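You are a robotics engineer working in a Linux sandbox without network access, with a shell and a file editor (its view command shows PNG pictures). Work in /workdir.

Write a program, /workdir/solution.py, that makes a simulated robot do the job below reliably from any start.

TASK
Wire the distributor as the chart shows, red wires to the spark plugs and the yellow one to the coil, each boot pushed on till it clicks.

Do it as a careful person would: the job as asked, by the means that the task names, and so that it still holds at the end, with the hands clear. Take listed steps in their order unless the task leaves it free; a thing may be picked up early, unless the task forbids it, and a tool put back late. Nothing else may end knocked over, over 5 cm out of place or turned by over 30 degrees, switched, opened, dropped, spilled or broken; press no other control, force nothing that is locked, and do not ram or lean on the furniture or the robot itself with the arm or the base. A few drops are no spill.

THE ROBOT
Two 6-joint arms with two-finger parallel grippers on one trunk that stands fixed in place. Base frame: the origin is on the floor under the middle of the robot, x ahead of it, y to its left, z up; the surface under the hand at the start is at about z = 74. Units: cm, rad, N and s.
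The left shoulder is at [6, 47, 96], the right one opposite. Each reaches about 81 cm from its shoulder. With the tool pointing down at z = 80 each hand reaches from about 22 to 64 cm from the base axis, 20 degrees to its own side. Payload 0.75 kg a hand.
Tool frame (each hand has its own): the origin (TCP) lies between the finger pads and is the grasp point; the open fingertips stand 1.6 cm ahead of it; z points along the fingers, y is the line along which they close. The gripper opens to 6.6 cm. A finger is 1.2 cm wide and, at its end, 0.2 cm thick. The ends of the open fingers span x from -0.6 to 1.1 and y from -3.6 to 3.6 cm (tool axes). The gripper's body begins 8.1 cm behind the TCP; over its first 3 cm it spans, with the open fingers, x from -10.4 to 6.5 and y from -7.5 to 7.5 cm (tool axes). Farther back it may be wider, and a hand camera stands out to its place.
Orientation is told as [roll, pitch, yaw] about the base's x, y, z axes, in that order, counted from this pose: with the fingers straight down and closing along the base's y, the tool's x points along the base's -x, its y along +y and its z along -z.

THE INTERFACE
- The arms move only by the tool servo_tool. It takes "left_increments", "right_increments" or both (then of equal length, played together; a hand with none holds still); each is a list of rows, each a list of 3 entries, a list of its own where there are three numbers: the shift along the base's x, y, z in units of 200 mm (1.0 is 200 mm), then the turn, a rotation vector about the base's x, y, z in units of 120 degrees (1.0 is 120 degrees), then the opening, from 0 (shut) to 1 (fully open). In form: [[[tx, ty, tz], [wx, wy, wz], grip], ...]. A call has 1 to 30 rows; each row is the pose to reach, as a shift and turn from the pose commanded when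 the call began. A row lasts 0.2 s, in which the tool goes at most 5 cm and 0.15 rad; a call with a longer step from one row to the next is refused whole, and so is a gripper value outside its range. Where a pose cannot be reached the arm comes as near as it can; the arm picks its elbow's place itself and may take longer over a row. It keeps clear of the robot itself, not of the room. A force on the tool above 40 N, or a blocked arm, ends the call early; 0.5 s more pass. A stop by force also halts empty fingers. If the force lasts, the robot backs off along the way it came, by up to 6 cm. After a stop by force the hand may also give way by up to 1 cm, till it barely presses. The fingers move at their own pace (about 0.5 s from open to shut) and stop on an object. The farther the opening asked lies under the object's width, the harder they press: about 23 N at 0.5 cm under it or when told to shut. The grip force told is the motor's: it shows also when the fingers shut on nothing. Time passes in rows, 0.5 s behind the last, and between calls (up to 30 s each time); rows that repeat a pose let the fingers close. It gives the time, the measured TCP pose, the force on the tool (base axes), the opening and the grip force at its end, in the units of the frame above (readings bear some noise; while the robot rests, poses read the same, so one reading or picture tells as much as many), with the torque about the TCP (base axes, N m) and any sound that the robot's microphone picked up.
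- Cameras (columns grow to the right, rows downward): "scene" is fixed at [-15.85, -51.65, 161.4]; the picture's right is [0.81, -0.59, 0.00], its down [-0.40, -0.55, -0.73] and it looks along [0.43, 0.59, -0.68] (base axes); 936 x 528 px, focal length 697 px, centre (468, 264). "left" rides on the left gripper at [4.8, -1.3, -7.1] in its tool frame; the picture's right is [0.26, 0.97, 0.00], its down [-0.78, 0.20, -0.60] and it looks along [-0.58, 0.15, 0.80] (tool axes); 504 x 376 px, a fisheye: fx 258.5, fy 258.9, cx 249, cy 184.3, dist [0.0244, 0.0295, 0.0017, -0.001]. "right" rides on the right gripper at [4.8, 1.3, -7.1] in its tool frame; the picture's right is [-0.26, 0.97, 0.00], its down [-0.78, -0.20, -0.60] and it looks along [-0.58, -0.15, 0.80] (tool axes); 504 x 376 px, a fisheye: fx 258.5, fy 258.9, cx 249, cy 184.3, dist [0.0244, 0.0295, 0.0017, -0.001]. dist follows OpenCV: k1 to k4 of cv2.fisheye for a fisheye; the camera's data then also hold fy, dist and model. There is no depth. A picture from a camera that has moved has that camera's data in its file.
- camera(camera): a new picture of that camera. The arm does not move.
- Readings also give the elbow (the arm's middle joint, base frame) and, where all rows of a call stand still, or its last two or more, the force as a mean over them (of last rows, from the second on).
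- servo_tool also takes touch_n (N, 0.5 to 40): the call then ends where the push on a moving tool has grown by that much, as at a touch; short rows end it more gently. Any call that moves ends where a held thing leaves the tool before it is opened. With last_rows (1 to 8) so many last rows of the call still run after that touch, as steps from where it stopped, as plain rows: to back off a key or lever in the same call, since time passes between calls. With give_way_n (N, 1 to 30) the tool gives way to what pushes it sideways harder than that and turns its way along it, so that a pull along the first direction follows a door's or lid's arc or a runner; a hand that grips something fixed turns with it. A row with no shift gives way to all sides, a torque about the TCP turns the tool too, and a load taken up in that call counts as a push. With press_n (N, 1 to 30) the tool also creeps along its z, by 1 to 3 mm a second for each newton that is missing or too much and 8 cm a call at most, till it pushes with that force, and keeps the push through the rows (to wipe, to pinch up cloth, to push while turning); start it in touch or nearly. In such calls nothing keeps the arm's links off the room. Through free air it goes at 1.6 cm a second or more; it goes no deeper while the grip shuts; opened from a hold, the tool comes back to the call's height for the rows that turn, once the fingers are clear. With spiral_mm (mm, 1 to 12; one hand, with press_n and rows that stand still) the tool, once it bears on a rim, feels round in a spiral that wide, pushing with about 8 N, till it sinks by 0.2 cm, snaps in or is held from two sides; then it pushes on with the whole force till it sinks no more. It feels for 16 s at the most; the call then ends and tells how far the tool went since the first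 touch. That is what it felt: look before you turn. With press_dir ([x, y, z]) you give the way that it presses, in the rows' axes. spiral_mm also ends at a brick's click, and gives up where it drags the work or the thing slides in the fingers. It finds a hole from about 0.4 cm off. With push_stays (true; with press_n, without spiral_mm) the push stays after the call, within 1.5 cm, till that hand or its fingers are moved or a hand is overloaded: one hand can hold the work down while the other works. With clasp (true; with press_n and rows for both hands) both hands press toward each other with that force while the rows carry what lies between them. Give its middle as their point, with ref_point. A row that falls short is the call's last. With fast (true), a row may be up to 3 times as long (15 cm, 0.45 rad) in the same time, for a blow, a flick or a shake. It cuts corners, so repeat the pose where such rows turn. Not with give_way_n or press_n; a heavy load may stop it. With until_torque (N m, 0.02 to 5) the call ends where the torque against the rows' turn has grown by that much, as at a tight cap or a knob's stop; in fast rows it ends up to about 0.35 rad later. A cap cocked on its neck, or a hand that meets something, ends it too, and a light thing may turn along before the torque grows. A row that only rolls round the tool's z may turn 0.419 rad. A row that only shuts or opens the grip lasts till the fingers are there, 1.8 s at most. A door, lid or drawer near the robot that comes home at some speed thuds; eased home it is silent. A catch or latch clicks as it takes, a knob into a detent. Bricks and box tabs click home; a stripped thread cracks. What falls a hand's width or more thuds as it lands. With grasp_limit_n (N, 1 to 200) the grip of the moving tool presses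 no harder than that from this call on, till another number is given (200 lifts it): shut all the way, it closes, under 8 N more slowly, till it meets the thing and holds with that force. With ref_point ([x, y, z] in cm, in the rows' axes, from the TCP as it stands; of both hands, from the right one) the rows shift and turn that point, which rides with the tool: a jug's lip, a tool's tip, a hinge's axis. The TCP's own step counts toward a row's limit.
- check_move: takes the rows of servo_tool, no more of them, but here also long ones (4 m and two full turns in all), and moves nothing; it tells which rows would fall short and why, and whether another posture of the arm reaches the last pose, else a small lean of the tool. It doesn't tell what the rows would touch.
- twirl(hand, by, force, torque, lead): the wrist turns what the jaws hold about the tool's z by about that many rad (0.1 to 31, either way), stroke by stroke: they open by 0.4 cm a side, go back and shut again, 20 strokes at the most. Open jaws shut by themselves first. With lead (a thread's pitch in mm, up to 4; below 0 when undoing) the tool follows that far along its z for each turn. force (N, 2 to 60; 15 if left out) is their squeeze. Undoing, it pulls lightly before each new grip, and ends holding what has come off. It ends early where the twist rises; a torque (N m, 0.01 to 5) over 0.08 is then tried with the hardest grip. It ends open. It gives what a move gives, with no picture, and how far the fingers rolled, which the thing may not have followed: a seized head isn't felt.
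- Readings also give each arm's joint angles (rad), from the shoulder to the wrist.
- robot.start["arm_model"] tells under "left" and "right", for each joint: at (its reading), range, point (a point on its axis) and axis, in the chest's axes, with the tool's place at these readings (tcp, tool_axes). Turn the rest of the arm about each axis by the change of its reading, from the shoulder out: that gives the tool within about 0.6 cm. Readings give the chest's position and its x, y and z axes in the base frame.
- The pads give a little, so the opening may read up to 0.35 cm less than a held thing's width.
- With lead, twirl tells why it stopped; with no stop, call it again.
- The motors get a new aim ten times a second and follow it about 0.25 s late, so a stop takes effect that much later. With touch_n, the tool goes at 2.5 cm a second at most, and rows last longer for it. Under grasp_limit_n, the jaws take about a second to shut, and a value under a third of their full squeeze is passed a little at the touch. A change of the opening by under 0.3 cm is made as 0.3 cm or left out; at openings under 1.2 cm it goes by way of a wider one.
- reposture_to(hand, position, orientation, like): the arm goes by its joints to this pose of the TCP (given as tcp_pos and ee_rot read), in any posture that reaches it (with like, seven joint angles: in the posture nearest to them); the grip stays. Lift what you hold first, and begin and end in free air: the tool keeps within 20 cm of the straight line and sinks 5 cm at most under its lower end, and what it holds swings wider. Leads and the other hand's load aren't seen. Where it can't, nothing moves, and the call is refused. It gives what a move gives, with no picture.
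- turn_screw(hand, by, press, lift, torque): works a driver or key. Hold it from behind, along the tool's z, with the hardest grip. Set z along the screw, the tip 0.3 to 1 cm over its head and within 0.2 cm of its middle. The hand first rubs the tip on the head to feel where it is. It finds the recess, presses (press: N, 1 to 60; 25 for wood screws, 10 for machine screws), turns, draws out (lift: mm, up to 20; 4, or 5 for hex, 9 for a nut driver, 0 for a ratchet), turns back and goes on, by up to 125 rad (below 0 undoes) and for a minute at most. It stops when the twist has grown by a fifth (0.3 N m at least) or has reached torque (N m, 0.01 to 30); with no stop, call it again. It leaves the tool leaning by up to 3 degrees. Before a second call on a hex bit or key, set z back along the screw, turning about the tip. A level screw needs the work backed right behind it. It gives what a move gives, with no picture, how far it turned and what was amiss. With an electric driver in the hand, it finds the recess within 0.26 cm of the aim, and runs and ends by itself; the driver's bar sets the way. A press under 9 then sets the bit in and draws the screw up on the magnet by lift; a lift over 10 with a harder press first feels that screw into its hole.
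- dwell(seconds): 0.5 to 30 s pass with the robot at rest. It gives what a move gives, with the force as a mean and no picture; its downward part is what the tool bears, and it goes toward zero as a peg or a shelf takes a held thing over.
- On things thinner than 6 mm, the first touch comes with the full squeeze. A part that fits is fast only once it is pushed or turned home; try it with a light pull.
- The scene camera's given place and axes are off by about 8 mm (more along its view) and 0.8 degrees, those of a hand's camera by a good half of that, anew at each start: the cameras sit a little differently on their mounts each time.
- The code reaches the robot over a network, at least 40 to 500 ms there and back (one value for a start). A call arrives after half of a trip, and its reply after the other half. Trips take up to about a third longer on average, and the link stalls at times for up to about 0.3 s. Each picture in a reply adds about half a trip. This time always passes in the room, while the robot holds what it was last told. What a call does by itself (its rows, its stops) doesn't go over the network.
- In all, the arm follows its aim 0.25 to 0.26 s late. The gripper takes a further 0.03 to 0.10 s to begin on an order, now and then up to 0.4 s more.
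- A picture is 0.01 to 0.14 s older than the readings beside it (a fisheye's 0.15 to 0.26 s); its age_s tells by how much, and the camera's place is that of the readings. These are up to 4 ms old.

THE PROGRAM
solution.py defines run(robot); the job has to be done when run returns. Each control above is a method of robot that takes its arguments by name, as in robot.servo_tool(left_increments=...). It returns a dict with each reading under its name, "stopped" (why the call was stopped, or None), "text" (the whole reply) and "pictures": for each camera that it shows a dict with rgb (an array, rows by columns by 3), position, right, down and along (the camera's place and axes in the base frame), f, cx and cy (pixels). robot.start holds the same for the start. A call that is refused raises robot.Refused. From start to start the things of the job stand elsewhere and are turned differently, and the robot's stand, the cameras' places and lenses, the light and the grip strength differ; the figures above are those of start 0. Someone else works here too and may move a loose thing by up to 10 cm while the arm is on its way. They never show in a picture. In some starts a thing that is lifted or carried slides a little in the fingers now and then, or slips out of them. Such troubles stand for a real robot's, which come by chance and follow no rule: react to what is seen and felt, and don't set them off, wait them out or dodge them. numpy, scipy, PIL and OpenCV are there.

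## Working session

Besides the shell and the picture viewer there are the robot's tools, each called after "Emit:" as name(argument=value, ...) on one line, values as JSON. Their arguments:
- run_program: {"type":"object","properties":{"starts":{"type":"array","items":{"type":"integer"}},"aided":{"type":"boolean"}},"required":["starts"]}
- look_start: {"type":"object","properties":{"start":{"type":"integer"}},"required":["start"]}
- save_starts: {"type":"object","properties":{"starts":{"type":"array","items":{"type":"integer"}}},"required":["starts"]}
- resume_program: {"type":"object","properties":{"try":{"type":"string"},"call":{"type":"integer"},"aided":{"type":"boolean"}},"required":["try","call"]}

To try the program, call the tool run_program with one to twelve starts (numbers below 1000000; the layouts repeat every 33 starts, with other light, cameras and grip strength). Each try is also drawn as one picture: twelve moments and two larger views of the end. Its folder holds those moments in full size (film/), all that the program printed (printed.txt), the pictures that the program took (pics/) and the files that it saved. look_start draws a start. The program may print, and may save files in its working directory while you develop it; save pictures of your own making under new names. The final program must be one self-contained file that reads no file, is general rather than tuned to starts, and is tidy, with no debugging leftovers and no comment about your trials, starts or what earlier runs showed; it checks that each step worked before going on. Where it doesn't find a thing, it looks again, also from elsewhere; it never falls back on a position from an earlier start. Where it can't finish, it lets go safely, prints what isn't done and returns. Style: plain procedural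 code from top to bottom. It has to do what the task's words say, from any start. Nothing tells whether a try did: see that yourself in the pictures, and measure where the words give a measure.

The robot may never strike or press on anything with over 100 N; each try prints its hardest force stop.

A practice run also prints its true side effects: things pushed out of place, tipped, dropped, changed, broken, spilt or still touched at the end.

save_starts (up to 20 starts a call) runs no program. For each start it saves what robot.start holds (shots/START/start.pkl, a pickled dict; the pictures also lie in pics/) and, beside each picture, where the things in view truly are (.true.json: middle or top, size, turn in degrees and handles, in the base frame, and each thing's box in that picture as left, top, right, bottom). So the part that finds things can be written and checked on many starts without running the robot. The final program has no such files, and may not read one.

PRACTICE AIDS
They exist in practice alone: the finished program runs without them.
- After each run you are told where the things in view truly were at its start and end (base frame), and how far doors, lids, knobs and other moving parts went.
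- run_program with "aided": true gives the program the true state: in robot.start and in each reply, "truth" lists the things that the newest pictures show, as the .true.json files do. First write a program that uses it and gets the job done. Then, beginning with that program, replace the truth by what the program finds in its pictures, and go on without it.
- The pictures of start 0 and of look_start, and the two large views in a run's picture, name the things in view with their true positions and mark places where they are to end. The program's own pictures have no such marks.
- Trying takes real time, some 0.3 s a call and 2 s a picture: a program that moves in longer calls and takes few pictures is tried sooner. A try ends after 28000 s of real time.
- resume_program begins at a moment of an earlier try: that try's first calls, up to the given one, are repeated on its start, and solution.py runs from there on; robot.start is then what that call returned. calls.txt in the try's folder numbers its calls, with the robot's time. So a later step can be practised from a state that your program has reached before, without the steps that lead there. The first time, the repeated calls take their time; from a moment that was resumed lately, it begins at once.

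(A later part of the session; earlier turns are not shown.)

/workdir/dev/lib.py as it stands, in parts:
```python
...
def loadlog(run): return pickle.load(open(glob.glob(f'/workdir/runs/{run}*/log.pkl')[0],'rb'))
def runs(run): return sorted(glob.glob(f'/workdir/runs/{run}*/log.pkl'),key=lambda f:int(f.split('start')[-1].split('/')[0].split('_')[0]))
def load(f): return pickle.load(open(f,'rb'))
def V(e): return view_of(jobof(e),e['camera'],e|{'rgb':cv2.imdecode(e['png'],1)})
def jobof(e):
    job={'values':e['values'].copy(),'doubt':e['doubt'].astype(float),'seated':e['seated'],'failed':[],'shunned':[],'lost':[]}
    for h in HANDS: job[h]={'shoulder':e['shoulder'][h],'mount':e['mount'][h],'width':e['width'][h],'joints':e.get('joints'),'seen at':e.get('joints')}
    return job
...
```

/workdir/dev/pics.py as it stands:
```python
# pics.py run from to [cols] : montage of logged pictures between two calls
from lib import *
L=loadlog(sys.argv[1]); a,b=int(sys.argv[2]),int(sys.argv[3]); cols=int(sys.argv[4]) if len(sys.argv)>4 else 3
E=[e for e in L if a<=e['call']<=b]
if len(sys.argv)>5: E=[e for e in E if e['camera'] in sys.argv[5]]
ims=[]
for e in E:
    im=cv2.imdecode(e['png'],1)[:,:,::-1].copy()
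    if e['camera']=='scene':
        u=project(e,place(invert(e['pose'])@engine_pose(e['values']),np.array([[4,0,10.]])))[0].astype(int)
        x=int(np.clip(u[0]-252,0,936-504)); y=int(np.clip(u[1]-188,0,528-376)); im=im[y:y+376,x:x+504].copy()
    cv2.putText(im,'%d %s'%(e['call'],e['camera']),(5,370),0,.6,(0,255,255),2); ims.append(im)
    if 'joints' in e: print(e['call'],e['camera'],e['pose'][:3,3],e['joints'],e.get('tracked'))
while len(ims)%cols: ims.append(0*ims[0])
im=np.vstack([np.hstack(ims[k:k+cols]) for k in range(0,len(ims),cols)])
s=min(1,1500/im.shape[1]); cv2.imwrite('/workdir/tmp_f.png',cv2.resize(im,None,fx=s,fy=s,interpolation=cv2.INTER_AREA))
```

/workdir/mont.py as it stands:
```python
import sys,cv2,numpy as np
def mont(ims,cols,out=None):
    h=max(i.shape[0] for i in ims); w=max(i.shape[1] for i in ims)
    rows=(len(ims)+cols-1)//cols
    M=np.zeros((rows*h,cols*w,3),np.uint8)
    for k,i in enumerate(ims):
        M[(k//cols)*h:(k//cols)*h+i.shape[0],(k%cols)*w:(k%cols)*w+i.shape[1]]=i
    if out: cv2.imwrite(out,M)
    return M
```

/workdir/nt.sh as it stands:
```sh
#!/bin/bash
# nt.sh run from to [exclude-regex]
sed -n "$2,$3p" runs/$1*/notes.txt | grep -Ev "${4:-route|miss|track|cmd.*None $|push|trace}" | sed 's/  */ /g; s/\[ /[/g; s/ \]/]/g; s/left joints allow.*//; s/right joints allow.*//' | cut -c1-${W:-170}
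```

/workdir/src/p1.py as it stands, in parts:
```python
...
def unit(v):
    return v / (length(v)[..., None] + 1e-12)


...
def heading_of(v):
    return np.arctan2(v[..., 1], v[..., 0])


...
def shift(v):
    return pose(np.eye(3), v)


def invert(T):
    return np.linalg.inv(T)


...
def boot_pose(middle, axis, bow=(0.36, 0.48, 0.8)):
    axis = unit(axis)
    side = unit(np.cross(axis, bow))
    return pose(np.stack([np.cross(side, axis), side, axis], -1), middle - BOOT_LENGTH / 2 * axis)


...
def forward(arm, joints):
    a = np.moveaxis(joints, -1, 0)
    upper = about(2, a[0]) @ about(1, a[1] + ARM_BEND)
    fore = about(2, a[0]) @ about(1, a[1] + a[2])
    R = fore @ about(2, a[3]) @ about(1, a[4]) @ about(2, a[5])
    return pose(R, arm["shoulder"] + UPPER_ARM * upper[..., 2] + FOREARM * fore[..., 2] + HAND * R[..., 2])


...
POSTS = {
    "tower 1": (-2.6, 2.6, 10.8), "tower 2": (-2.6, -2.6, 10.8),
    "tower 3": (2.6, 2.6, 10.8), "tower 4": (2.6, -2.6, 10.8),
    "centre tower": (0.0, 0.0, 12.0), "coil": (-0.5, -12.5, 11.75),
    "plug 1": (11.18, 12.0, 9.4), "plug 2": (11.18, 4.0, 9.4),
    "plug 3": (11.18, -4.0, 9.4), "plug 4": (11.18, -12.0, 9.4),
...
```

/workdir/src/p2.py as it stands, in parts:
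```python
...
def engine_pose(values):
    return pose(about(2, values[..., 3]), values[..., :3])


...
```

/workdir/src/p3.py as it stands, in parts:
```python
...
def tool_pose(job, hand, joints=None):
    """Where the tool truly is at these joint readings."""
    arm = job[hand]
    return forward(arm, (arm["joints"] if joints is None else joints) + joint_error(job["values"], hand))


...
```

View /workdir/tmp_f.png

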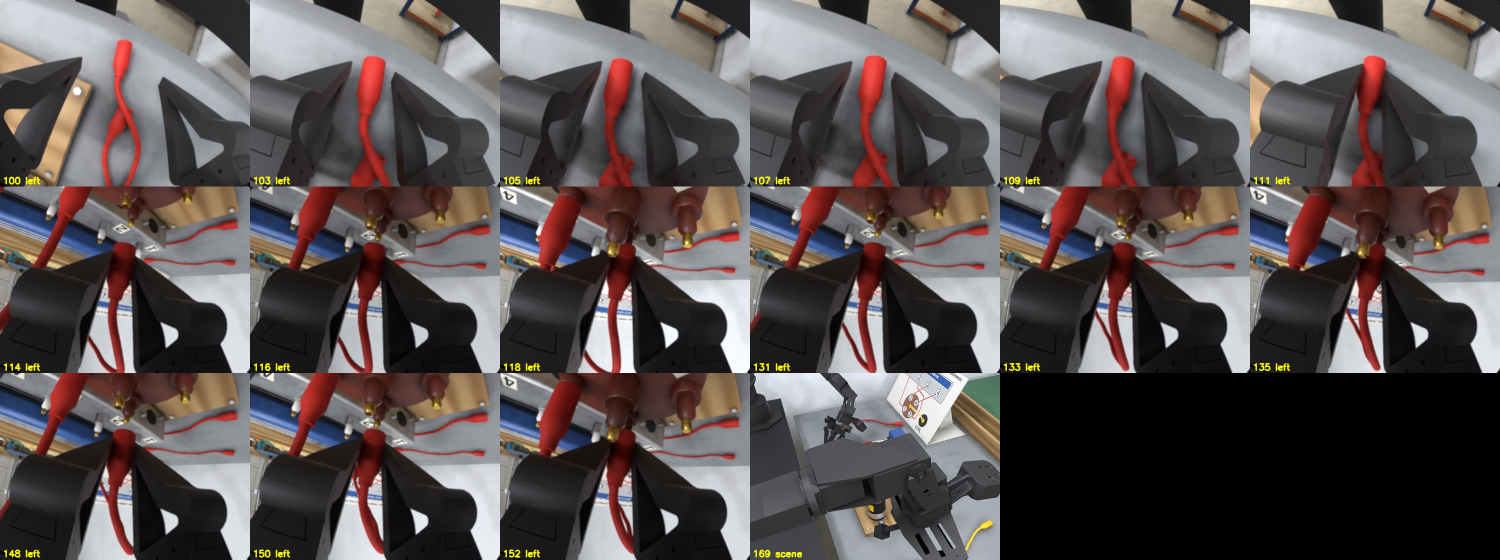

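```bash
cd /workdir && ./nt.sh 017_start32 262 300 'track|trace|option|plan' | cut -c1-150 | head -34; ./nt.sh 017_start32 379 436 'miss|track|cmd.*None $|push|trace|option' | cut -c1-150
```

```text
 held mouth [1.12 0.02 1.98] axis [-0.69 -0.01 -0.72] fit 0.90 w 1.60 world [39.36 2.63 91.1 0.01 0.01 1.] TRUE [39.2, 2.6, 91.0] y-83 t1
 over [0.1 -0.09 4.17] lean [0.02 0.01]
 cmd left 6 t 248.2 F [0.4, -1.3, 4.1] w 1.6 None 
 miss [0.19 -0.01 0.12] mrad [4. -2. -2. -2. -4. 10.] moved [-6. 23. 23. 18. -19. -41.] at [-1.21 0.86 0.96 0.82 1.49 -1.93]
 held mouth [1.1 0.04 2.] axis [-0.68 -0.01 -0.73] fit 0.88 w 1.60 world [39.42 2.67 89.55 -0. -0.01 1.] TRUE [39.3, 2.6, 89.4] y-83 t0
 over [0.19 0.03 2.63] lean [-0. -0.01]
 cmd left 5 t 250.0 F [-0.4, -0.7, 3.8] w 1.6 None 
 miss [-0.02 0. -0.1] mrad [-2. 5. -2. 6. 4. 1.] moved [-1. 13. 21. -5. -26. -31.] at [-1.21 0.87 0.98 0.81 1.46 -1.95]
 held mouth [1.11 0.03 2.] axis [-0.68 -0.01 -0.73] fit 0.62 w 1.60 world [39.2 2.66 88.05 -0.01 -0. 1.] TRUE [39.1, 2.6, 87.9] y-83 t1
 over [-0.02 0.02 1.13] lean [-0. -0.01]
 cmd left 4 t 251.7 F [1.2, -6.7, 8.8] w 1.6 None 
 miss [0.02 0.01 0.29] mrad [-1. -4. 1. 6. 3. -0.] moved [2. 6. 10. -4. -17. -14.] at [-1.21 0.88 0.99 0.81 1.45 -1.96]
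 cmd left 1 t 252.5 F [0.6, -8.6, 11.2] w 1.6 None 
 push [0.01 0.01 -0.09] [0.6, -8.6, 11.2] TRUE [39.1, 2.6, 87.4] y-83 t0
 cmd left 1 t 253.3 F [-2.7, 1.4, 12.3] w 1.6 None 
 push [0.01 0.01 -0.1] [-2.7, 1.4, 12.3] TRUE [39.1, 2.6, 87.4] y-83 t0
 cmd left 1 t 254.2 F [-7.6, 15.6, 15.2] w 1.6 None 
 push [0.02 -0.02 -0.2] [-7.6, 15.6, 15.2] TRUE [39.1, 2.6, 87.3] y-83 t0
 cmd left 1 t 254.9 F [2.4, -15.6, 20.2] w 1.6 None 
 push [-0.01 -0.01 -0.32] [2.4, -15.6, 20.2] TRUE [39.1, 2.6, 87.2] y-83 t0
 cmd left 1 t 255.8 F [-4.9, 5.7, 20.8] w 1.6 None 
 push [-0.01 -0.01 -0.32] [-4.9, 5.7, 20.8] TRUE [39.1, 2.6, 87.2] y-83 t0
 cmd left 1 t 256.8 F [1.9, -14.6, 26.2] w 1.6 None 
 push [-0.01 -0.01 -0.32] [1.9, -14.6, 26.2] TRUE [39.1, 2.6, 87.2] y-83 t0
 cmd left 1 t 257.5 F [0.1, -6.8, 29.3] w 1.6 None 
 push [-0.01 0. -0.32] [0.1, -6.8, 29.3] TRUE [39.1, 2.6, 87.2] y-83 t1
 cmd left 1 t 258.3 F [-2.8, 2.0, 29.4] w 1.6 None 
 push [0. 0. -0.32] [-2.8, 2.0, 29.4] TRUE [39.1, 2.6, 87.2] y-83 t1
 cmd left 1 t 259.2 F [-0.3, -6.4, 33.7] w 1.6 None 
 push [0. 0. -0.32] [-0.3, -6.4, 33.7] TRUE [39.1, 2.6, 87.2] y-83 t1
 cmd left 4 t 260.6 F [3.2, -10.1, 1.2] w 1.6 None 
 cmd left 7 t 262.6 F [1.7, -2.7, -7.7] w 1.6 None 
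 miss [0.04 0.08 -0.49] mrad [2. 3. 10. -2. -10. -4.] moved [0. -39. -36. -6. 54. 52.] at [-1.21 0.84 0.96 0.82 1.5 -1.94]
 held mouth [1.1 0.03 2.02] axis [-0.69 -0.01 -0.73] fit 0.94 w 1.60 world [39.27 2.76 89.99 -0.01 0.01 1.] TRUE [39.1, 2.7, 89.9] y-82 t1
=== step tower 3 call 169
 route [0 0 0] cost 34 cable lack 0.0
 plan left [33.13 22.38 75.08 1. -0.07 -0.06] cost 7.4 slant 55 depth 1.0 skew 0 aside 0.0 roll 90 gap 0.14
 plan left [24.59 18.93 73.02 0.95 0.24 0.22] cost 18.5 slant 55 depth 1.0 skew 27 aside 0.0 roll 80 gap 0.04
 plan right [24.59 18.93 73.02 0.95 0.24 0.22] cost 170.0 slant 55 depth 1.0 skew -27 aside 0.0 roll 110 gap -0.47
 plan left [62.73 33.37 75.7 -0.94 0.31 0.11] cost 133.4 slant 40 depth 1.0 skew 14 aside 0.0 roll 240 gap -1.33
 plan left [62.3 20.59 75.8 -0.98 0.1 0.18] cost 97.2 slant 47 depth 1.0 skew 0 aside 0.0 roll 230 gap -0.94
 plan left [33.13 22.38 75.08 1. -0.07 -0.06] cost 7.4 slant 55 depth 1.0 skew 0 aside 0.0 roll 90 gap 0.14
 off [0.53 0.41 -1.45 -7.71 -8.46 21.83]
 route [0 4 0] cost 45 cable lack 0.0
 again [33.26 22.41 75.31 0.99 -0.06 -0.01] surprise 0.4 fit 0.76 lying 1.1 TRUE [33.1, 22.4, 74.9] y-94 t90
 plan left [33.26 22.41 75.31 0.99 -0.06 -0.01] cost 9.3 slant 55 depth 1.0 skew 14 aside 0.0 roll 90 gap 0.14
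 off [0.13 0.01 -0.19 -0.05 0.33 6.01]
 again [33.06 21.98 75.3 0.99 -0.04 0.05] surprise 4.1 fit 0.94 lying 1.7 TRUE [32.9, 21.9, 74.9] y-93 t90
 off [0.03 0. 0.01 0.41 -0.43 0.62]
 again [33. 21.9 75.27 1. -0.04 0.05] surprise 0.2 fit 0.84 lying 1.4 TRUE [32.9, 21.9, 74.9] y-93 t90
 off [0.01 0.01 0. 0.19 -0.27 0.58]
 again [33.01 21.92 75.28 1. -0.04 0.05] surprise 0.0 fit 0.84 lying 1.5 TRUE [32.9, 21.9, 74.9] y-93 t90
 off [-0. 0.01 0. 0.19 -0.24 0.55]
 again [33.03 21.91 75.28 1. -0.04 0.04] surprise 0.0 fit 0.84 lying 1.4 TRUE [32.9, 21.9, 74.9] y-93 t90
 off [-0.01 0.01 0. 0.2 -0.22 0.56]
 again [33.02 21.9 75.3 0.99 -0.04 0.06] surprise 0.2 fit 0.83 lying 2.0 TRUE [32.9, 21.9, 74.9] y-93 t90
 off [0.01 0.01 0.01 0.22 -0.21 0.53]
 again [33.03 21.9 75.32 0.99 -0.04 0.08] surprise 0.1 fit 0.81 lying 2.4 TRUE [32.9, 21.9, 74.9] y-93 t90
 off [0.02 0.01 0.01 0.22 -0.21 0.51]
 TEXT 187 
 cmd left 4 t 333.5 F [-3.7, 3.1, 3.5] w 3.4 stopped in row 4 (left hand): the force on the tool passed its limit at 42 N (the readings are from after
 again [33.05 21.93 75.28 1. -0.04 0.07] surprise 0.1 fit 0.83 lying 1.9 TRUE [32.9, 21.9, 74.9] y-93 t90
=== step tower 3 call 190
```

```bash
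cd /workdir && cat > dev/t22.py <<'E'
from lib import *
import re
# for each seating: last held pose, gap and push outcome
for f in runs(sys.argv[1]):
    L=load(f); lines=open(f.replace('log.pkl','notes.txt')).read().splitlines()
    out=[];post=None;held=None;pushes=[]
    for l in lines:
        if l.startswith('  seat'): post=' '.join(l.split()[1:5])
        if l.startswith('  held mouth'): held=re.sub(r'\s+',' ',l[13:l.index('fit')])+l[l.index(' w '):l.index('world')]
        if l.startswith('   push'):
            m=re.search(r'\[([-\d., ]+)\] TRUE \[([-\d., ]+)\]',l)
            if m: pushes.append((eval(m.group(1))[2],eval(m.group(2))[2]))
        elif pushes and not l.startswith(('  cmd left 1','  cmd right 1','   TEXT')):
            print(f.split('/')[-2][4:],post,held,len(pushes),pushes[-3:]); pushes=[]
E
cd dev && python t22.py 017 | sed 's/\[ /[/g; s/axis//; s/start//' | cut -c1-150
```

```text
0 tower 4 spin 290 [1.37 -0.09 1.52]  [-0.84 0.02 -0.54]  w 1.71  4 [(14.6, 87.6), (14.9, 87.3), (15.9, 86.9)]
0 plug 4 spin 100 [1.31 -0.09 1.33]  [-0.69 0.02 -0.72]  w 1.60  5 [(12.9, 85.9), (16.2, 85.9), (16.9, 85.6)]
0 tower 3 spin 70 [1.39 -0.02 1.64]  [-0.83 0.01 -0.55]  w 1.71  10 [(22.4, 87.3), (23.7, 87.1), (23.1, 87.0)]
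0 centre tower spin 110 [1.71 -0.13 1.78]  [-0.8 0.03 -0.59]  w 1.71  5 [(13.3, 88.6), (13.9, 88.4), (17.1, 88.1)]
0 coil spin 240 cost [1.13 0.01 1.46]  [-0.58 -0. -0.81]  w 1.67  4 [(12.3, 88.4), (14.3, 88.3), (13.9, 87.9)]
0 tower 2 spin 80 [1.29 -0.04 1.69]  [-0.85 0.03 -0.53]  w 1.71  4 [(14.3, 87.4), (16.9, 87.3), (12.5, 86.9)]
0 plug 2 spin 210 [1.02 -0.02 2.23]  [-0.64 0.01 -0.77]  w 1.60  5 [(17.2, 86.0), (19.4, 85.9), (16.7, 85.6)]
0 tower 1 spin 80 [1.28 -0.02 1.76]  [-0.82 0.01 -0.58]  w 1.71  5 [(17.5, 87.3), (19.4, 87.3), (14.7, 86.9)]
0 plug 1 spin 210 [1.97 -0.44 0.03]  [-0.98 0.13 -0.13]  w 1.60  10 [(27.0, 86.0), (28.7, 86.0), (31.0, 86.0)]
0 plug 1 spin 210 [1.86 -0.37 0.3 ]  [-0.98 0.12 -0.17]  w 1.60  10 [(15.9, 85.3), (11.8, 84.7), (16.3, 84.7)]
0 plug 1 spin 210 [1.32 0. 1.66]  [-0.89 -0.01 -0.45]  w 1.60  5 [(13.1, 86.0), (16.3, 85.9), (12.3, 85.6)]
2 tower 4 spin 290 [1.22 -0.02 1.53]  [-0.83 0.01 -0.56]  w 1.58  4 [(11.6, 87.4), (15.0, 87.4), (14.4, 86.9)]
2 plug 4 spin 110 [0.98 0.01 1.55]  [-0.63 -0. -0.77]  w 1.69  5 [(12.7, 86.0), (16.1, 85.9), (15.8, 85.6)]
2 tower 3 spin 110 [1.5 0.11 2.12]  [-0.77 -0.04 -0.64]  w 1.66  9 [(13.7, 87.4), (13.6, 87.3), (15.0, 86.9)]
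2 plug 3 spin 350 [1.1 0.01 2.39]  [-0.66 0.01 -0.75]  w 1.66  5 [(15.5, 86.0), (17.4, 85.9), (15.2, 85.5)]
2 centre tower spin 280 [1.39 -0.03 1.54]  [-0.83 0. -0.56]  w 1.69  5 [(15.1, 88.6), (15.1, 88.5), (16.2, 88.1)]
2 coil spin 90 cost [1.37 -0.02 1.37]  [-0.65 0. -0.76]  w 1.58  6 [(17.1, 88.3), (13.1, 88.1), (20.2, 87.9)]
2 tower 2 spin 90 [1.32 -0.03 1.75]  [-0.74 0.02 -0.67]  w 1.66  4 [(12.4, 87.4), (15.3, 87.3), (15.0, 86.9)]
2 tower 1 spin 80 [1.44 0.02 1.51]  [-0.88 0. -0.47]  w 1.69  8 [(20.7, 87.3), (19.6, 87.2), (24.9, 87.0)]
2 plug 1 spin 230 [1.39 0.02 1.17]  [-0.8 -0. -0.6]  w 1.69  5 [(15.5, 85.9), (18.8, 85.9), (16.0, 85.6)]
12 tower 4 spin 290 [1.43 0.01 2.34]  [-0.73 -0.01 -0.68]  w 1.68  5 [(15.8, 87.3), (17.1, 87.3), (18.1, 86.9)]
12 plug 4 spin 120 [0.96 -0. 1.19]  [-0.79 0.02 -0.61]  w 1.57  5 [(16.2, 85.9), (17.1, 85.9), (16.6, 85.5)]
12 tower 3 spin 70 [1.09 0.02 2.01]  [-0.61 -0.01 -0.79]  w 1.68  8 [(19.0, 87.3), (23.2, 87.3), (25.5, 87.0)]
12 centre tower spin 280 [0.92 -0.02 2.26]  [-0.71 -0.01 -0.7 ]  w 1.57  5 [(14.9, 88.6), (15.8, 88.5), (18.9, 88.1)]
12 coil spin 280 cost [1.8 0.07 1.31]  [-0.88 -0.03 -0.47]  w 1.61  9 [(26.9, 88.6), (30.3, 88.6), (32.6, 88.6)]
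12 coil spin 280 cost [1.75 -0.05 1.28]  [-0.9 0.01 -0.44]  w 1.61  10 [(27.7, 88.0), (30.8, 88.0), (34.0, 88.0)]
12 coil spin 280 cost [1.72 -0.08 1.38]  [-0.86 0.01 -0.5 ]  w 1.57  10 [(23.5, 87.6), (27.3, 87.6), (30.8, 87.5)]
12 tower 2 spin 80 [1.11 0.04 1.82]  [-0.8 -0. -0.61]  w 1.68  5 [(14.3, 87.3), (16.2, 87.3), (16.9, 86.9)]
12 plug 2 spin 210 [1.05 0.06 2.32]  [-0.64 -0.03 -0.77]  w 1.61  5 [(12.0, 86.0), (14.2, 85.9), (15.1, 85.5)]
12 tower 1 spin 80 [1.53 0.03 1.55]  [-0.84 -0.01 -0.54]  w 1.68  6 [(17.0, 87.3), (18.9, 87.3), (19.0, 87.0)]
12 plug 1 spin 230 [1.52 0.03 1.46]  [-0.87 0. -0.49]  w 1.61  6 [(15.8, 86.0), (19.2, 85.9), (18.1, 85.5)]
32 tower 4 spin 290 [1.51 0.09 1.71]  [-0.83 -0. -0.56]  w 1.65  5 [(15.7, 87.3), (17.0, 87.3), (15.8, 86.9)]
32 plug 4 spin 110 [1.48 0.17 1.1 ]  [-0.77 -0.04 -0.64]  w 1.65  4 [(13.8, 86.0), (16.5, 85.9), (13.6, 85.5)]
32 tower 3 spin 80 [1.11 0.03 2. ]  [-0.68 -0.01 -0.73]  w 1.60  9 [(29.3, 87.2), (29.4, 87.2), (33.7, 87.2)]
32 tower 3 spin 80 [1.12 0.03 2. ]  [-0.69 -0.01 -0.73]  w 1.60  9 [(26.6, 87.2), (26.7, 87.2), (32.9, 87.2)]
32 tower 3 spin 80 [1.1 0.04 2.03]  [-0.69 -0. -0.73]  w 1.60  9 [(25.4, 87.3), (29.4, 87.3), (35.4, 87.2)]
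32 tower 3 spin 70 [1.81 0.01 1.92]  [-0.84 0. -0.54]  w 1.63  5 [(13.5, 87.3), (16.2, 87.3), (15.4, 86.9)]
32 centre tower spin 280 [1.52 0.16 1.41]  [-0.89 -0.02 -0.46]  w 1.67  5 [(14.9, 88.6), (17.2, 88.5), (17.3, 88.1)]
32 coil spin 130 cost [1.28 0.17 1.46]  [-0.75 -0.04 -0.66]  w 1.67  4 [(14.5, 88.4), (18.8, 88.3), (15.1, 87.9)]
32 tower 2 spin 90 [1.38 0. 1.71]  [-0.82 0.01 -0.58]  w 1.67  4 [(13.2, 87.4), (15.9, 87.4), (16.2, 86.9)]
32 plug 2 spin 140 [1.09 0.04 2.3 ]  [-0.6 -0. -0.8]  w 1.61  10 [(14.1, 86.0), (15.7, 85.9), (15.4, 85.5)]
32 tower 1 spin 80 [1.45 0.03 1.29]  [-0.94 0. -0.35]  w 1.67  9 [(28.2, 87.3), (29.4, 87.2), (31.3, 87.2)]
32 tower 1 spin 80 [1.25 0.01 0.88]  [-0.99 -0.01 -0.13]  w 1.67  4 [(13.1, 87.5), (13.1, 87.4), (12.5, 87.4)]
32 tower 1 spin 10 [0.91 -0.22 0.4 ]  [-0.97 0.1 0.21]  w 1.67  9 [(30.3, 87.3), (26.9, 87.2), (31.1, 87.0)]
32 plug 1 spin 50 [1.47 0.13 1.89]  [-0.76 -0. -0.65]  w 1.61  6 [(20.5, 86.0), (23.0, 85.9), (24.1, 85.5)]
```

```bash
cd /workdir && W=110 ./nt.sh 017_start0 240 280 'xxx' | grep -E "push|miss|over"; echo; W=110 ./nt.sh 017_start12 240 292 'xxx' | grep -E "push|over|seat|held"; echo;  W=110 ./nt.sh 017_start2 900 952 'xxx' | grep -E "push|over"
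```

```text
 over [0.14 0.09 4.43] lean [0. 0.]
 miss [-0.03 0.06 0.01] mrad [-2. -1. 2. -2. 3. -2.] moved [-7. 63. 15. 102. 19. -131.] at [-1.13 0.1 2.42 1.8
 over [-0.07 0.04 2.48] lean [0.02 0.]
 miss [0.07 0.08 -0.08] mrad [3. 2. 0. 0. -1. 2.] moved [-5. 51. 10. 87. 30. -99.] at [-1.13 0.15 2.43 1.9 0.6
 over [-0.01 0.08 1.15] lean [0.02 -0.01]
 miss [0.13 -0.11 0.53] mrad [-0. -10. 0. 8. 8. 1.] moved [-6. 35. 9. 67. 32. -82.] at [-1.14 0.19 2.44 1.97 0
 push [-0.02 0.05 -0.38] [-0.6, 1.1, 12.9] TRUE [34.4, 17.5, 87.5] y-113 t11
 push [-0.04 0.06 -0.4] [2.5, 2.1, 10.4] TRUE [34.4, 17.4, 87.4] y-113 t11
 push [-0.04 0.06 -0.46] [-0.7, -0.3, 15.6] TRUE [34.4, 17.5, 87.4] y-113 t11
 push [-0.06 0.08 -0.48] [1.8, 2.7, 14.8] TRUE [34.4, 17.5, 87.4] y-113 t11
 push [-0.07 0.08 -0.5] [4.7, 1.4, 16.6] TRUE [34.4, 17.5, 87.3] y-113 t11
 push [-0.07 0.07 -0.51] [4.6, -1.2, 18.8] TRUE [34.4, 17.5, 87.3] y-113 t11
 push [-0.08 0.06 -0.54] [4.9, -3.3, 20.6] TRUE [34.4, 17.5, 87.3] y-113 t11
 push [-0.11 0.07 -0.59] [5.1, -1.4, 22.4] TRUE [34.4, 17.5, 87.3] y-113 t11
 push [-0.11 0.09 -0.77] [8.6, -6.2, 23.7] TRUE [34.4, 17.5, 87.1] y-113 t10
 push [-0.18 0.12 -0.99] [7.3, -7.1, 23.1] TRUE [34.3, 17.5, 87.0] y-115 t8
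 miss [-0.01 0.01 -0.26] mrad [-1. 10. 0. 6. 3. -11.] moved [-155. -199. 99. -267. 52. 179.] at [-1.29 0. 2.54

 held mouth [1.2 -0.02 1.89] axis [-0.67 0.01 -0.74] fit 0.84 w 1.68 world [39.08 7.85 89.52 -0.11 0.03 0.99] 
 over [0.28 0.02 2.64] lean [-0.11 0.03]
 held mouth [1.01 0.03 2.01] axis [-0.48 -0.02 -0.88] fit 0.79 w 1.68 world [38.76 7.92 89.26 -0.23 0.04 0.97]
 over [0.25 0.07 2.41] lean [-0.23 0.05]
 seat tower 3 spin 70 cost 3.6 [-1. 0.36 1.67 0.45 0.71 -0.9]
 held mouth [1.05 0.03 2.04] axis [-0.56 -0.01 -0.83] fit 0.82 w 1.68 world [39.29 7.71 90.98 0.09 -0.02 1.] T
 over [0.1 -0. 4.13] lean [0.09 -0.02]
 held mouth [1.06 0.03 2.05] axis [-0.56 -0.01 -0.83] fit 0.85 w 1.68 world [39.01 7.74 89.44 0. -0. 1.] TRUE 
 over [0. -0.03 2.56] lean [0. -0.]
 held mouth [1.09 0.02 2.01] axis [-0.61 -0.01 -0.79] fit 0.87 w 1.68 world [39.06 7.69 88.1 0.05 -0.01 1.] TR
 over [-0.06 -0.03 1.19] lean [0.05 -0.01]
 push [-0.02 -0.02 -0.13] [0.6, -2.7, 11.6] TRUE [39.4, 7.5, 87.4] y-112 t9
 push [-0.02 -0.01 -0.16] [0.9, 1.4, 11.8] TRUE [39.4, 7.5, 87.4] y-112 t9
 push [-0.03 -0.02 -0.18] [0.3, -2.4, 15.2] TRUE [39.4, 7.5, 87.4] y-112 t9
 push [-0.03 -0.01 -0.2] [1.1, 0.5, 17.2] TRUE [39.4, 7.5, 87.3] y-112 t9
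 push [-0.04 0. -0.24] [0.4, 3.8, 16.8] TRUE [39.4, 7.5, 87.3] y-112 t9
 push [-0.04 0. -0.25] [2.1, -2.4, 19.0] TRUE [39.4, 7.5, 87.3] y-113 t9
 push [-0.04 0.01 -0.28] [2.6, -3.9, 23.2] TRUE [39.4, 7.5, 87.3] y-113 t9
 push [-0.08 -0. -0.57] [2.9, -2.0, 25.5] TRUE [39.3, 7.5, 87.0] y-112 t9
 held mouth [1.12 0.01 1.95] axis [-0.63 -0.01 -0.78] fit 0.76 w 1.68 world [38.98 7.78 87.03 0.02 -0.01 1.] T

 over [0.1 -0.09 4.26] lean [0.01 0.01]
 over [-0.11 -0.07 2.63] lean [0. 0.01]
 over [0.04 0.01 1.18] lean [0.02 0.]
 push [-0.09 0.04 -0.27] [0.0, -2.2, 8.8] TRUE [34.2, 12.5, 87.6] y-102 t10
 push [-0.09 0.07 -0.47] [-0.6, -1.2, 10.8] TRUE [34.2, 12.5, 87.4] y-102 t10
 push [-0.07 0.06 -0.54] [-1.0, -2.1, 12.6] TRUE [34.2, 12.5, 87.4] y-102 t10
 push [-0.08 0.07 -0.58] [0.6, -2.5, 15.8] TRUE [34.2, 12.5, 87.3] y-102 t10
 push [-0.12 0.06 -0.6] [1.7, -2.8, 17.8] TRUE [34.2, 12.5, 87.3] y-102 t10
 push [-0.12 0.06 -0.63] [0.8, -0.3, 20.7] TRUE [34.2, 12.5, 87.3] y-102 t10
 push [-0.13 0.07 -0.69] [3.5, 1.6, 19.6] TRUE [34.2, 12.5, 87.2] y-102 t10
 push [-0.14 0.08 -0.9] [1.5, -1.8, 24.9] TRUE [34.2, 12.5, 87.0] y-102 t11
```

```bash
cd /workdir && cat > dev/t23.py <<'E'
from lib import *
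import re
# tilt of the boot while pushed, relative to the hand's heading
for f in runs(sys.argv[1]):
    L=load(f); lines=open(f.replace('log.pkl','notes.txt')).read().splitlines()
    post=None;pushes=[];call=0
    for l in lines:
        if l.startswith('  seat'): post=' '.join(l.split()[1:5])
        if l.startswith('  held mouth'): hl=l
        if l.startswith('  over'): ol=l
        if l.startswith('   miss'): q=np.array([float(x) for x in l[l.rindex('[')+1:-1].split()])
        if l.startswith('  cmd'): hand=l.split()[1]
        if l.startswith('   push'):
            m=re.search(r'\[([-\d., ]+)\] TRUE \[([-\d., ]+)\] y(-?\d+) t(\d+)',l)
            if m: pushes.append((eval(m.group(1))[2],eval(m.group(2))[2],int(m.group(3)),int(m.group(4))))
        elif pushes and not l.startswith(('  cmd left 1','  cmd right 1','   TEXT')):
            T=forward({'shoulder':np.zeros(3)},q); h=np.degrees(heading_of(T[:3,2]))
            p=pushes[max(0,len(pushes)-2)]
            print(f.split('start')[-1].split('/')[0],hand[0],post[:8],'n',len(pushes),'F',max(x[0] for x in pushes),'tilt',p[3],'dir',round((p[2]+90-h+180)%360-180),re.sub(r'\s+',' ',ol[6:ol.index('lean')]),hl[hl.index('fit'):hl.index('world')]); pushes=[]
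E
cd dev && python t23.py 017 | sed 's/\[ /[/g' | cut -c1-150
```

```text
0 r tower 4  n 4 F 15.9 tilt 1 dir -2  [-0.11 -0.04 1.27]  fit 0.79 w 1.71 
0 r plug 4 s n 5 F 16.9 tilt 6 dir 105  [0.06 0.11 1.33]  fit 0.75 w 1.60 
0 l tower 3  n 10 F 23.7 tilt 10 dir -1  [-0.01 0.08 1.15]  fit 0.94 w 1.71 
0 r centre t n 5 F 17.1 tilt 1 dir 180  [-0.03 -0.11 1.05]  fit 0.80 w 1.71 
0 l coil spi n 4 F 14.3 tilt 1 dir -36  [0.11 0.09 1.27]  fit 0.90 w 1.67 
0 l tower 2  n 4 F 16.9 tilt 1 dir 2  [-0.1 0.03 1.22]  fit 0.91 w 1.71 
0 l plug 2 s n 5 F 19.4 tilt 3 dir -161  [-0.05 -0.06 1.36]  fit 0.92 w 1.60 
0 l tower 1  n 5 F 19.4 tilt 2 dir 0  [-0.12 -0.11 1.28]  fit 0.80 w 1.71 
0 l plug 1 s n 10 F 31.0 tilt 30 dir -162  [-0. -0.04 1.17]  fit 0.49 w 1.60 
0 l plug 1 s n 10 F 16.7 tilt 19 dir -159  [0.05 0.06 1.25]  fit 0.60 w 1.60 
0 l plug 1 s n 5 F 16.3 tilt 5 dir -157  [-0.12 0.01 1.21]  fit 0.59 w 1.60 
2 r tower 4  n 4 F 15.0 tilt 1 dir -18  [0.06 -0.01 1.14]  fit 0.87 w 1.58 
2 r plug 4 s n 5 F 16.1 tilt 7 dir 131  [-0.01 -0.1 1.24]  fit 0.79 w 1.69 
2 l tower 3  n 9 F 15.0 tilt 3 dir 173  [-0.04 0.02 1.17]  fit 0.85 w 1.66 
2 l plug 3 s n 5 F 17.4 tilt 2 dir 29  [0.12 0.02 1.28]  fit 0.98 w 1.66 
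2 r centre t n 5 F 16.2 tilt 1 dir -2  [-0.04 0.11 1.07]  fit 0.81 w 1.69 
2 r coil spi n 6 F 20.2 tilt 6 dir 107  [-0.01 0.22 1.2 ]  fit 0.82 w 1.58 
2 l tower 2  n 4 F 15.3 tilt 2 dir 9  [0.02 -0.05 1.27]  fit 0.77 w 1.66 
2 l tower 1  n 8 F 24.9 tilt 10 dir 3  [0.04 0.01 1.18]  fit 0.93 w 1.69 
2 l plug 1 s n 5 F 18.8 tilt 5 dir -175  [0. 0.22 1.19]  fit 0.95 w 1.69 
12 r tower 4  n 5 F 18.1 tilt 5 dir 18  [0.08 -0.12 1.32]  fit 0.98 w 1.68 
12 r plug 4 s n 5 F 17.2 tilt 1 dir 154  [0.09 0.1 1.28]  fit 1.00 w 1.57 
12 l tower 3  n 8 F 25.5 tilt 9 dir -1  [-0.06 -0.03 1.19]  fit 0.87 w 1.68 
12 r centre t n 5 F 18.9 tilt 1 dir 23  [0.11 0. 1.18]  fit 0.96 w 1.57 
12 l coil spi n 9 F 32.6 tilt 19 dir 117  [0.09 0.09 1.51]  fit 0.55 w 1.61 
12 l coil spi n 10 F 34.0 tilt 18 dir 117  [0.08 0.07 1.39]  fit 0.52 w 1.61 
12 l coil spi n 10 F 30.8 tilt 18 dir 117  [0.12 -0.11 1.33]  fit 0.46 w 1.57 
12 l tower 2  n 5 F 16.9 tilt 2 dir 7  [0.11 0.06 1.23]  fit 0.78 w 1.68 
12 l plug 2 s n 5 F 15.1 tilt 3 dir -153  [-0.06 0.08 1.21]  fit 0.74 w 1.61 
12 l tower 1  n 6 F 19.0 tilt 8 dir 6  [0.01 0.01 1.24]  fit 0.62 w 1.68 
12 l plug 1 s n 6 F 19.2 tilt 1 dir 165  [-0.06 0.08 1.15]  fit 0.75 w 1.61 
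32 r tower 4  n 5 F 17.0 tilt 1 dir -7  [0.04 0.17 1.36]  fit 1.00 w 1.65 
32 r plug 4 s n 4 F 16.5 tilt 1 dir 135  [-0.03 -0.19 1.07]  fit 1.00 w 1.65 
32 l tower 3  n 9 F 33.7 tilt 1 dir -21  [-0.02 0.02 1.13]  fit 0.62 w 1.60 
32 l tower 3  n 9 F 32.9 tilt 1 dir -19  [0.02 0.04 1. ]  fit 0.61 w 1.60 
32 l tower 3  n 9 F 35.4 tilt 1 dir -21  [-0.08 0.03 1.16]  fit 0.66 w 1.60 
32 l tower 3  n 5 F 16.2 tilt 4 dir -21  [-0.04 -0.04 1.22]  fit 0.89 w 1.63 
32 r centre t n 5 F 17.3 tilt 2 dir 4  [0.12 -0.04 1.15]  fit 0.99 w 1.67 
32 r coil spi n 4 F 18.8 tilt 3 dir 172  [0.05 0.06 1.15]  fit 1.00 w 1.67 
32 l tower 2  n 4 F 16.2 tilt 1 dir 7  [-0.01 0.04 1.23]  fit 0.80 w 1.67 
32 l plug 2 s n 10 F 15.7 tilt 2 dir 153  [0.03 -0.04 1.18]  fit 0.82 w 1.61 
32 l tower 1  n 9 F 31.3 tilt 15 dir -1  [-0.16 0.09 1.2 ]  fit 0.68 w 1.67 
32 l tower 1  n 4 F 13.1 tilt 3 dir -2  [-0.01 -0.11 1.31]  fit 0.66 w 1.67 
32 l tower 1  n 9 F 31.1 tilt 12 dir -8  [-0.15 0.09 1.05]  fit 0.60 w 1.67 
32 r plug 1 s n 6 F 24.1 tilt 3 dir -106  [-0.04 0.13 1.27]  fit 1.00 w 1.61 
```

```bash
cd /workdir && cat > dev/t24.py <<'E'
from lib import *
L=loadlog('017_start32'); e=[e for e in L if e['call']==118][0]; job=jobof(e)
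held=boot_pose(np.array([1.11,.03,2.0])+2.1*unit(np.array([-.68,-.01,-.73])),np.array([-.68,-.01,-.73]))
T=tool_pose(job,'left',np.array([-1.21,0.88,0.99,0.81,1.45,-1.96])); T=shift([0,0,-.03])@T
E=engine_pose(job['values'])
print('mouth',(invert(E)@T@held)[:3,3],'tool z',T[:3,2], 'tool y',T[:3,1])
for p,(x,y,z) in POSTS.items():
    if 'tower' in p: print(p,[(invert(T)@E@[x,y,z+h,1])[:3] for h in (0,1.05,2)])
v=V(e); v['pose']=e['pose']
im=cv2.resize(v['rgb'][:,:,::-1],None,fx=2.5,fy=2.5,interpolation=cv2.INTER_CUBIC); im=np.uint8(255*(im/255.)**.6)
cv2.imwrite('/workdir/tmp_f.png',im[:700])
E
cd dev && python t24.py
```

```text
mouth [ 2.51  2.69 10.99] tool z [ 0.59  0.34 -0.73] tool y [-0.51  0.86 -0.01]
tower 1 [array([ 4.49,  2.52, -0.93]), array([ 3.78,  2.51, -1.69]), array([ 3.13,  2.5 , -2.39])]
tower 2 [array([ 6.42, -1.98, -2.68]), array([ 5.71, -1.99, -3.44]), array([ 5.06, -2.  , -4.14])]
tower 3 [array([ 1.22, -0.09,  2.16]), array([ 0.5 , -0.09,  1.39]), array([-0.15, -0.1 ,  0.7 ])]
tower 4 [array([ 3.15, -4.59,  0.41]), array([ 2.43, -4.59, -0.36]), array([ 1.78, -4.6 , -1.05])]
centre tower [array([ 3.  , -1.04, -1.14]), array([ 2.28, -1.05, -1.9 ]), array([ 1.64, -1.06, -2.6 ])]
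```

View /workdir/tmp_f.png

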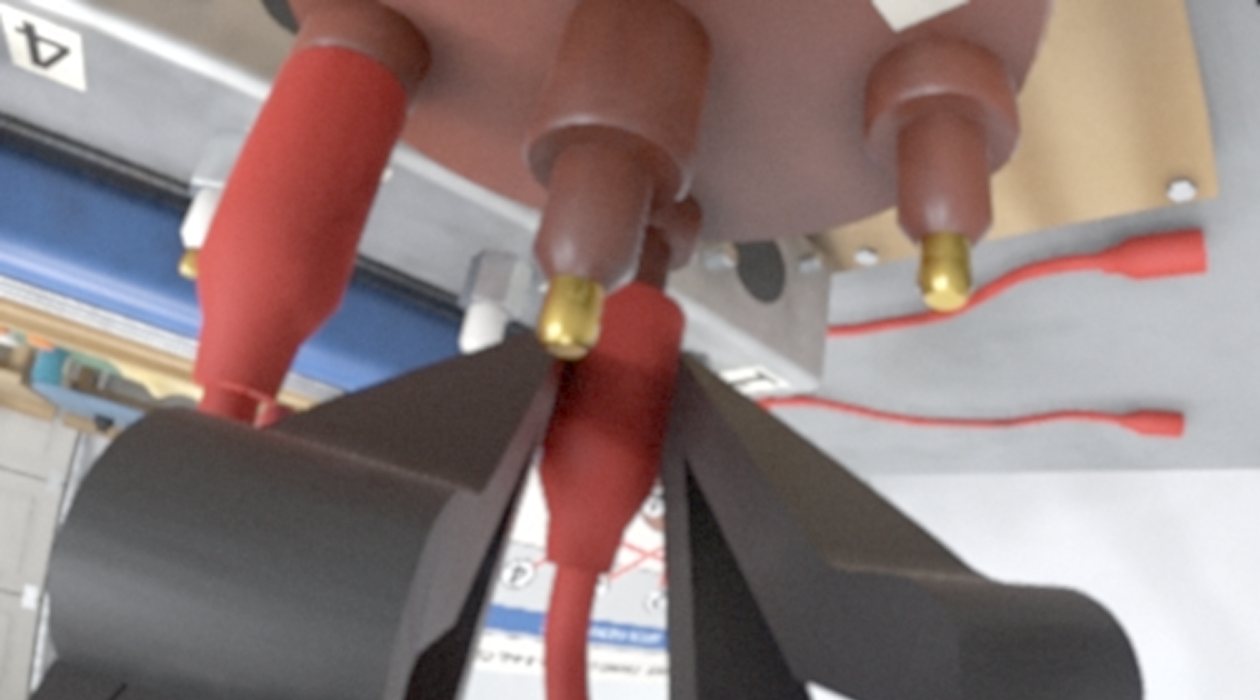

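```bash
cd /workdir && grep -n TEXT runs/017_start12/notes.txt runs/017_start0/notes.txt | grep -v snap | sed 's/left joints allow[^|]*|//; s/right joints allow[^|]*|//; s/runs.017_//; s/notes.txt//' | cut -c1-140; ./nt.sh 017_start12 667 760 'miss|track|cmd.*None $|push|trace' | cut -c1-150 | grep -v "doubt [1-9][0-9][0-9]" | head -40
```

```text
start12/:1100:   TEXT 425  head pan, tilt: [0.307, 0.883] | stops so far: 1, the hardest at 40 N | stopped in row 12 (right hand): the force
start12/:1113:   TEXT 428  head pan, tilt: [0.307, 0.883] | stops so far: 2, the hardest at 42 N | stopped in row 6 (right hand): the force 
start12/:1171:   TEXT 454  head pan, tilt: [0.307, 0.883] | stops so far: 3, the hardest at 42 N | stopped in row 6 (right hand): the force 
start12/:1179:   TEXT 458  head pan, tilt: [0.307, 0.883] | stops so far: 4, the hardest at 42 N | stopped in row 5 (right hand): the force 
start12/:1182:   TEXT 459  head pan, tilt: [0.307, 0.883] | heard: pop | stops so far: 4, the hardest at 42 N
start12/:1192:   TEXT 461  head pan, tilt: [0.307, 0.883] | stops so far: 5, the hardest at 42 N | stopped in row 5 (right hand): the force 
start12/:1197:   TEXT 462  head pan, tilt: [0.307, 0.883] | heard: pop | stops so far: 5, the hardest at 42 N
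start0/:708:   TEXT 257  stops so far: 1, the hardest at 40 N | stopped in row 20 (left hand): the force on the tool passed its limit at 40 
start0/:715:   TEXT 259  stops so far: 2, the hardest at 40 N | stopped in row 6 (left hand): the force on the tool passed its limit at 40 N
start0/:722:   TEXT 261  heard: pop | stops so far: 3, the hardest at 40 N | stopped in row 5 (left hand): the force on the tool passed its 
=== step coil call 246
 route [11 0 1] cost 92 cable lack 1.2
 route [0 0 0] cost 20 cable lack 0.0
 route [0 0 1] cost 64 cable lack 0.0
 route [0 0 1] cost 46 cable lack 0.0
 route [0 0 0] cost 43 cable lack 0.0
 option [49.3 19.13 85.12 -0.52 -0.46 0.72] doubt 0.0 fit 0.96 bow [-12.88 -13.93 0.83] TRUE [49.6, 18.9, 85.3] y-31 t45
 plan left [49.3 19.13 85.12 -0.52 -0.46 0.72] cost 21.8 slant 55 depth 1.0 skew 0 aside 0.0 roll 270 gap -0.06
 plan right [49.3 19.13 85.12 -0.52 -0.46 0.72] cost 489.1 slant 40 depth 1.0 skew 0 aside 0.0 roll 180 gap -4.95
 plan left [49.3 19.13 85.12 -0.52 -0.46 0.72] cost 21.8 slant 55 depth 1.0 skew 0 aside 0.0 roll 270 gap -0.06
 off [-0.92 -0.34 0.13 1.01 -8. 15.63]
 route [0 18 1] cost 119 cable lack 2.4
 again [49.04 19.49 85.28 -0.53 -0.45 0.67] surprise 5.4 fit 0.92 lying 1253.6 TRUE [49.6, 18.9, 85.3] y-31 t45
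 plan left [49.04 19.49 85.28 -0.53 -0.45 0.67] cost 7.5 slant 47 depth 1.0 skew 0 aside 0.0 roll 280 gap 0.15
 off [0.09 0.12 0.12 0.25 0.44 5.67]
 again [49.17 19.41 85.3 -0.54 -0.46 0.69] surprise 0.5 fit 0.90 lying 1298.4 TRUE [49.6, 18.9, 85.3] y-31 t45
 off [0.01 0. 0. -0.05 0.03 0.23]
 again [49.17 19.39 85.3 -0.54 -0.47 0.7] surprise 0.1 fit 0.88 lying 1302.6 TRUE [49.6, 18.9, 85.3] y-31 t45
 off [0.01 0. 0. 0.05 0.03 0.05]
 held mouth [1.36 -0. 1.94] axis [-0.75 0. -0.66] fit 0.77 w 1.61 world [49.21 19.35 85.28 -0.52 -0.49 0.7] TRUE [49.6, 18.9, 85.3] y-31 t46
 seat coil spin 280 cost 5.0 [-1.33 0.88 0.87 0.91 1.26 -1.54]
 route [18 10 1] cost 157 cable lack 1.6
 held mouth [1.91 -0.04 1.12] axis [-0.91 0.01 -0.41] fit 0.61 w 1.61 world [36.07 -7.14 91.9 0.28 0. 0.96] TRUE [36.6, -7.3, 91.9] y24 t1
 over [-0.68 0.2 4.17] lean [0.28 -0.]
 seat coil spin 280 cost 4.4 [-1.38 0.92 0.96 1.24 1.26 -1.78]
 route [0 0 0] cost 1 cable lack 0.0
 held mouth [1.87 0.07 1.14] axis [-0.91 -0.03 -0.4] fit 0.51 w 1.61 world [36.14 -7.13 91.47 0.01 -0.05 1.] TRUE [36.6, -7.3, 91.6] y25 t16
 over [-0.05 0.26 3.61] lean [0.01 -0.05]
 held mouth [1.94 0.08 1.] axis [-0.91 -0.03 -0.41] fit 0.51 w 1.61 world [36.03 -7.24 90.7 -0.01 -0. 1.] TRUE [36.6, -7.4, 90.8] y26 t17
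 over [0.02 0.09 2.83] lean [-0. 0.]
 held mouth [1.8 0.07 1.31] axis [-0.88 -0.03 -0.47] fit 0.55 w 1.61 world [36.26 -7.25 89.37 -0.08 -0.01 1.] TRUE [36.7, -7.4, 89.5] y26 t17
 over [0.09 0.09 1.51] lean [-0.01 -0.01]
```

```bash
cd /workdir/dev && python pics.py 017_start12 218 285 5 >/dev/null
```

```text
(no output)
```

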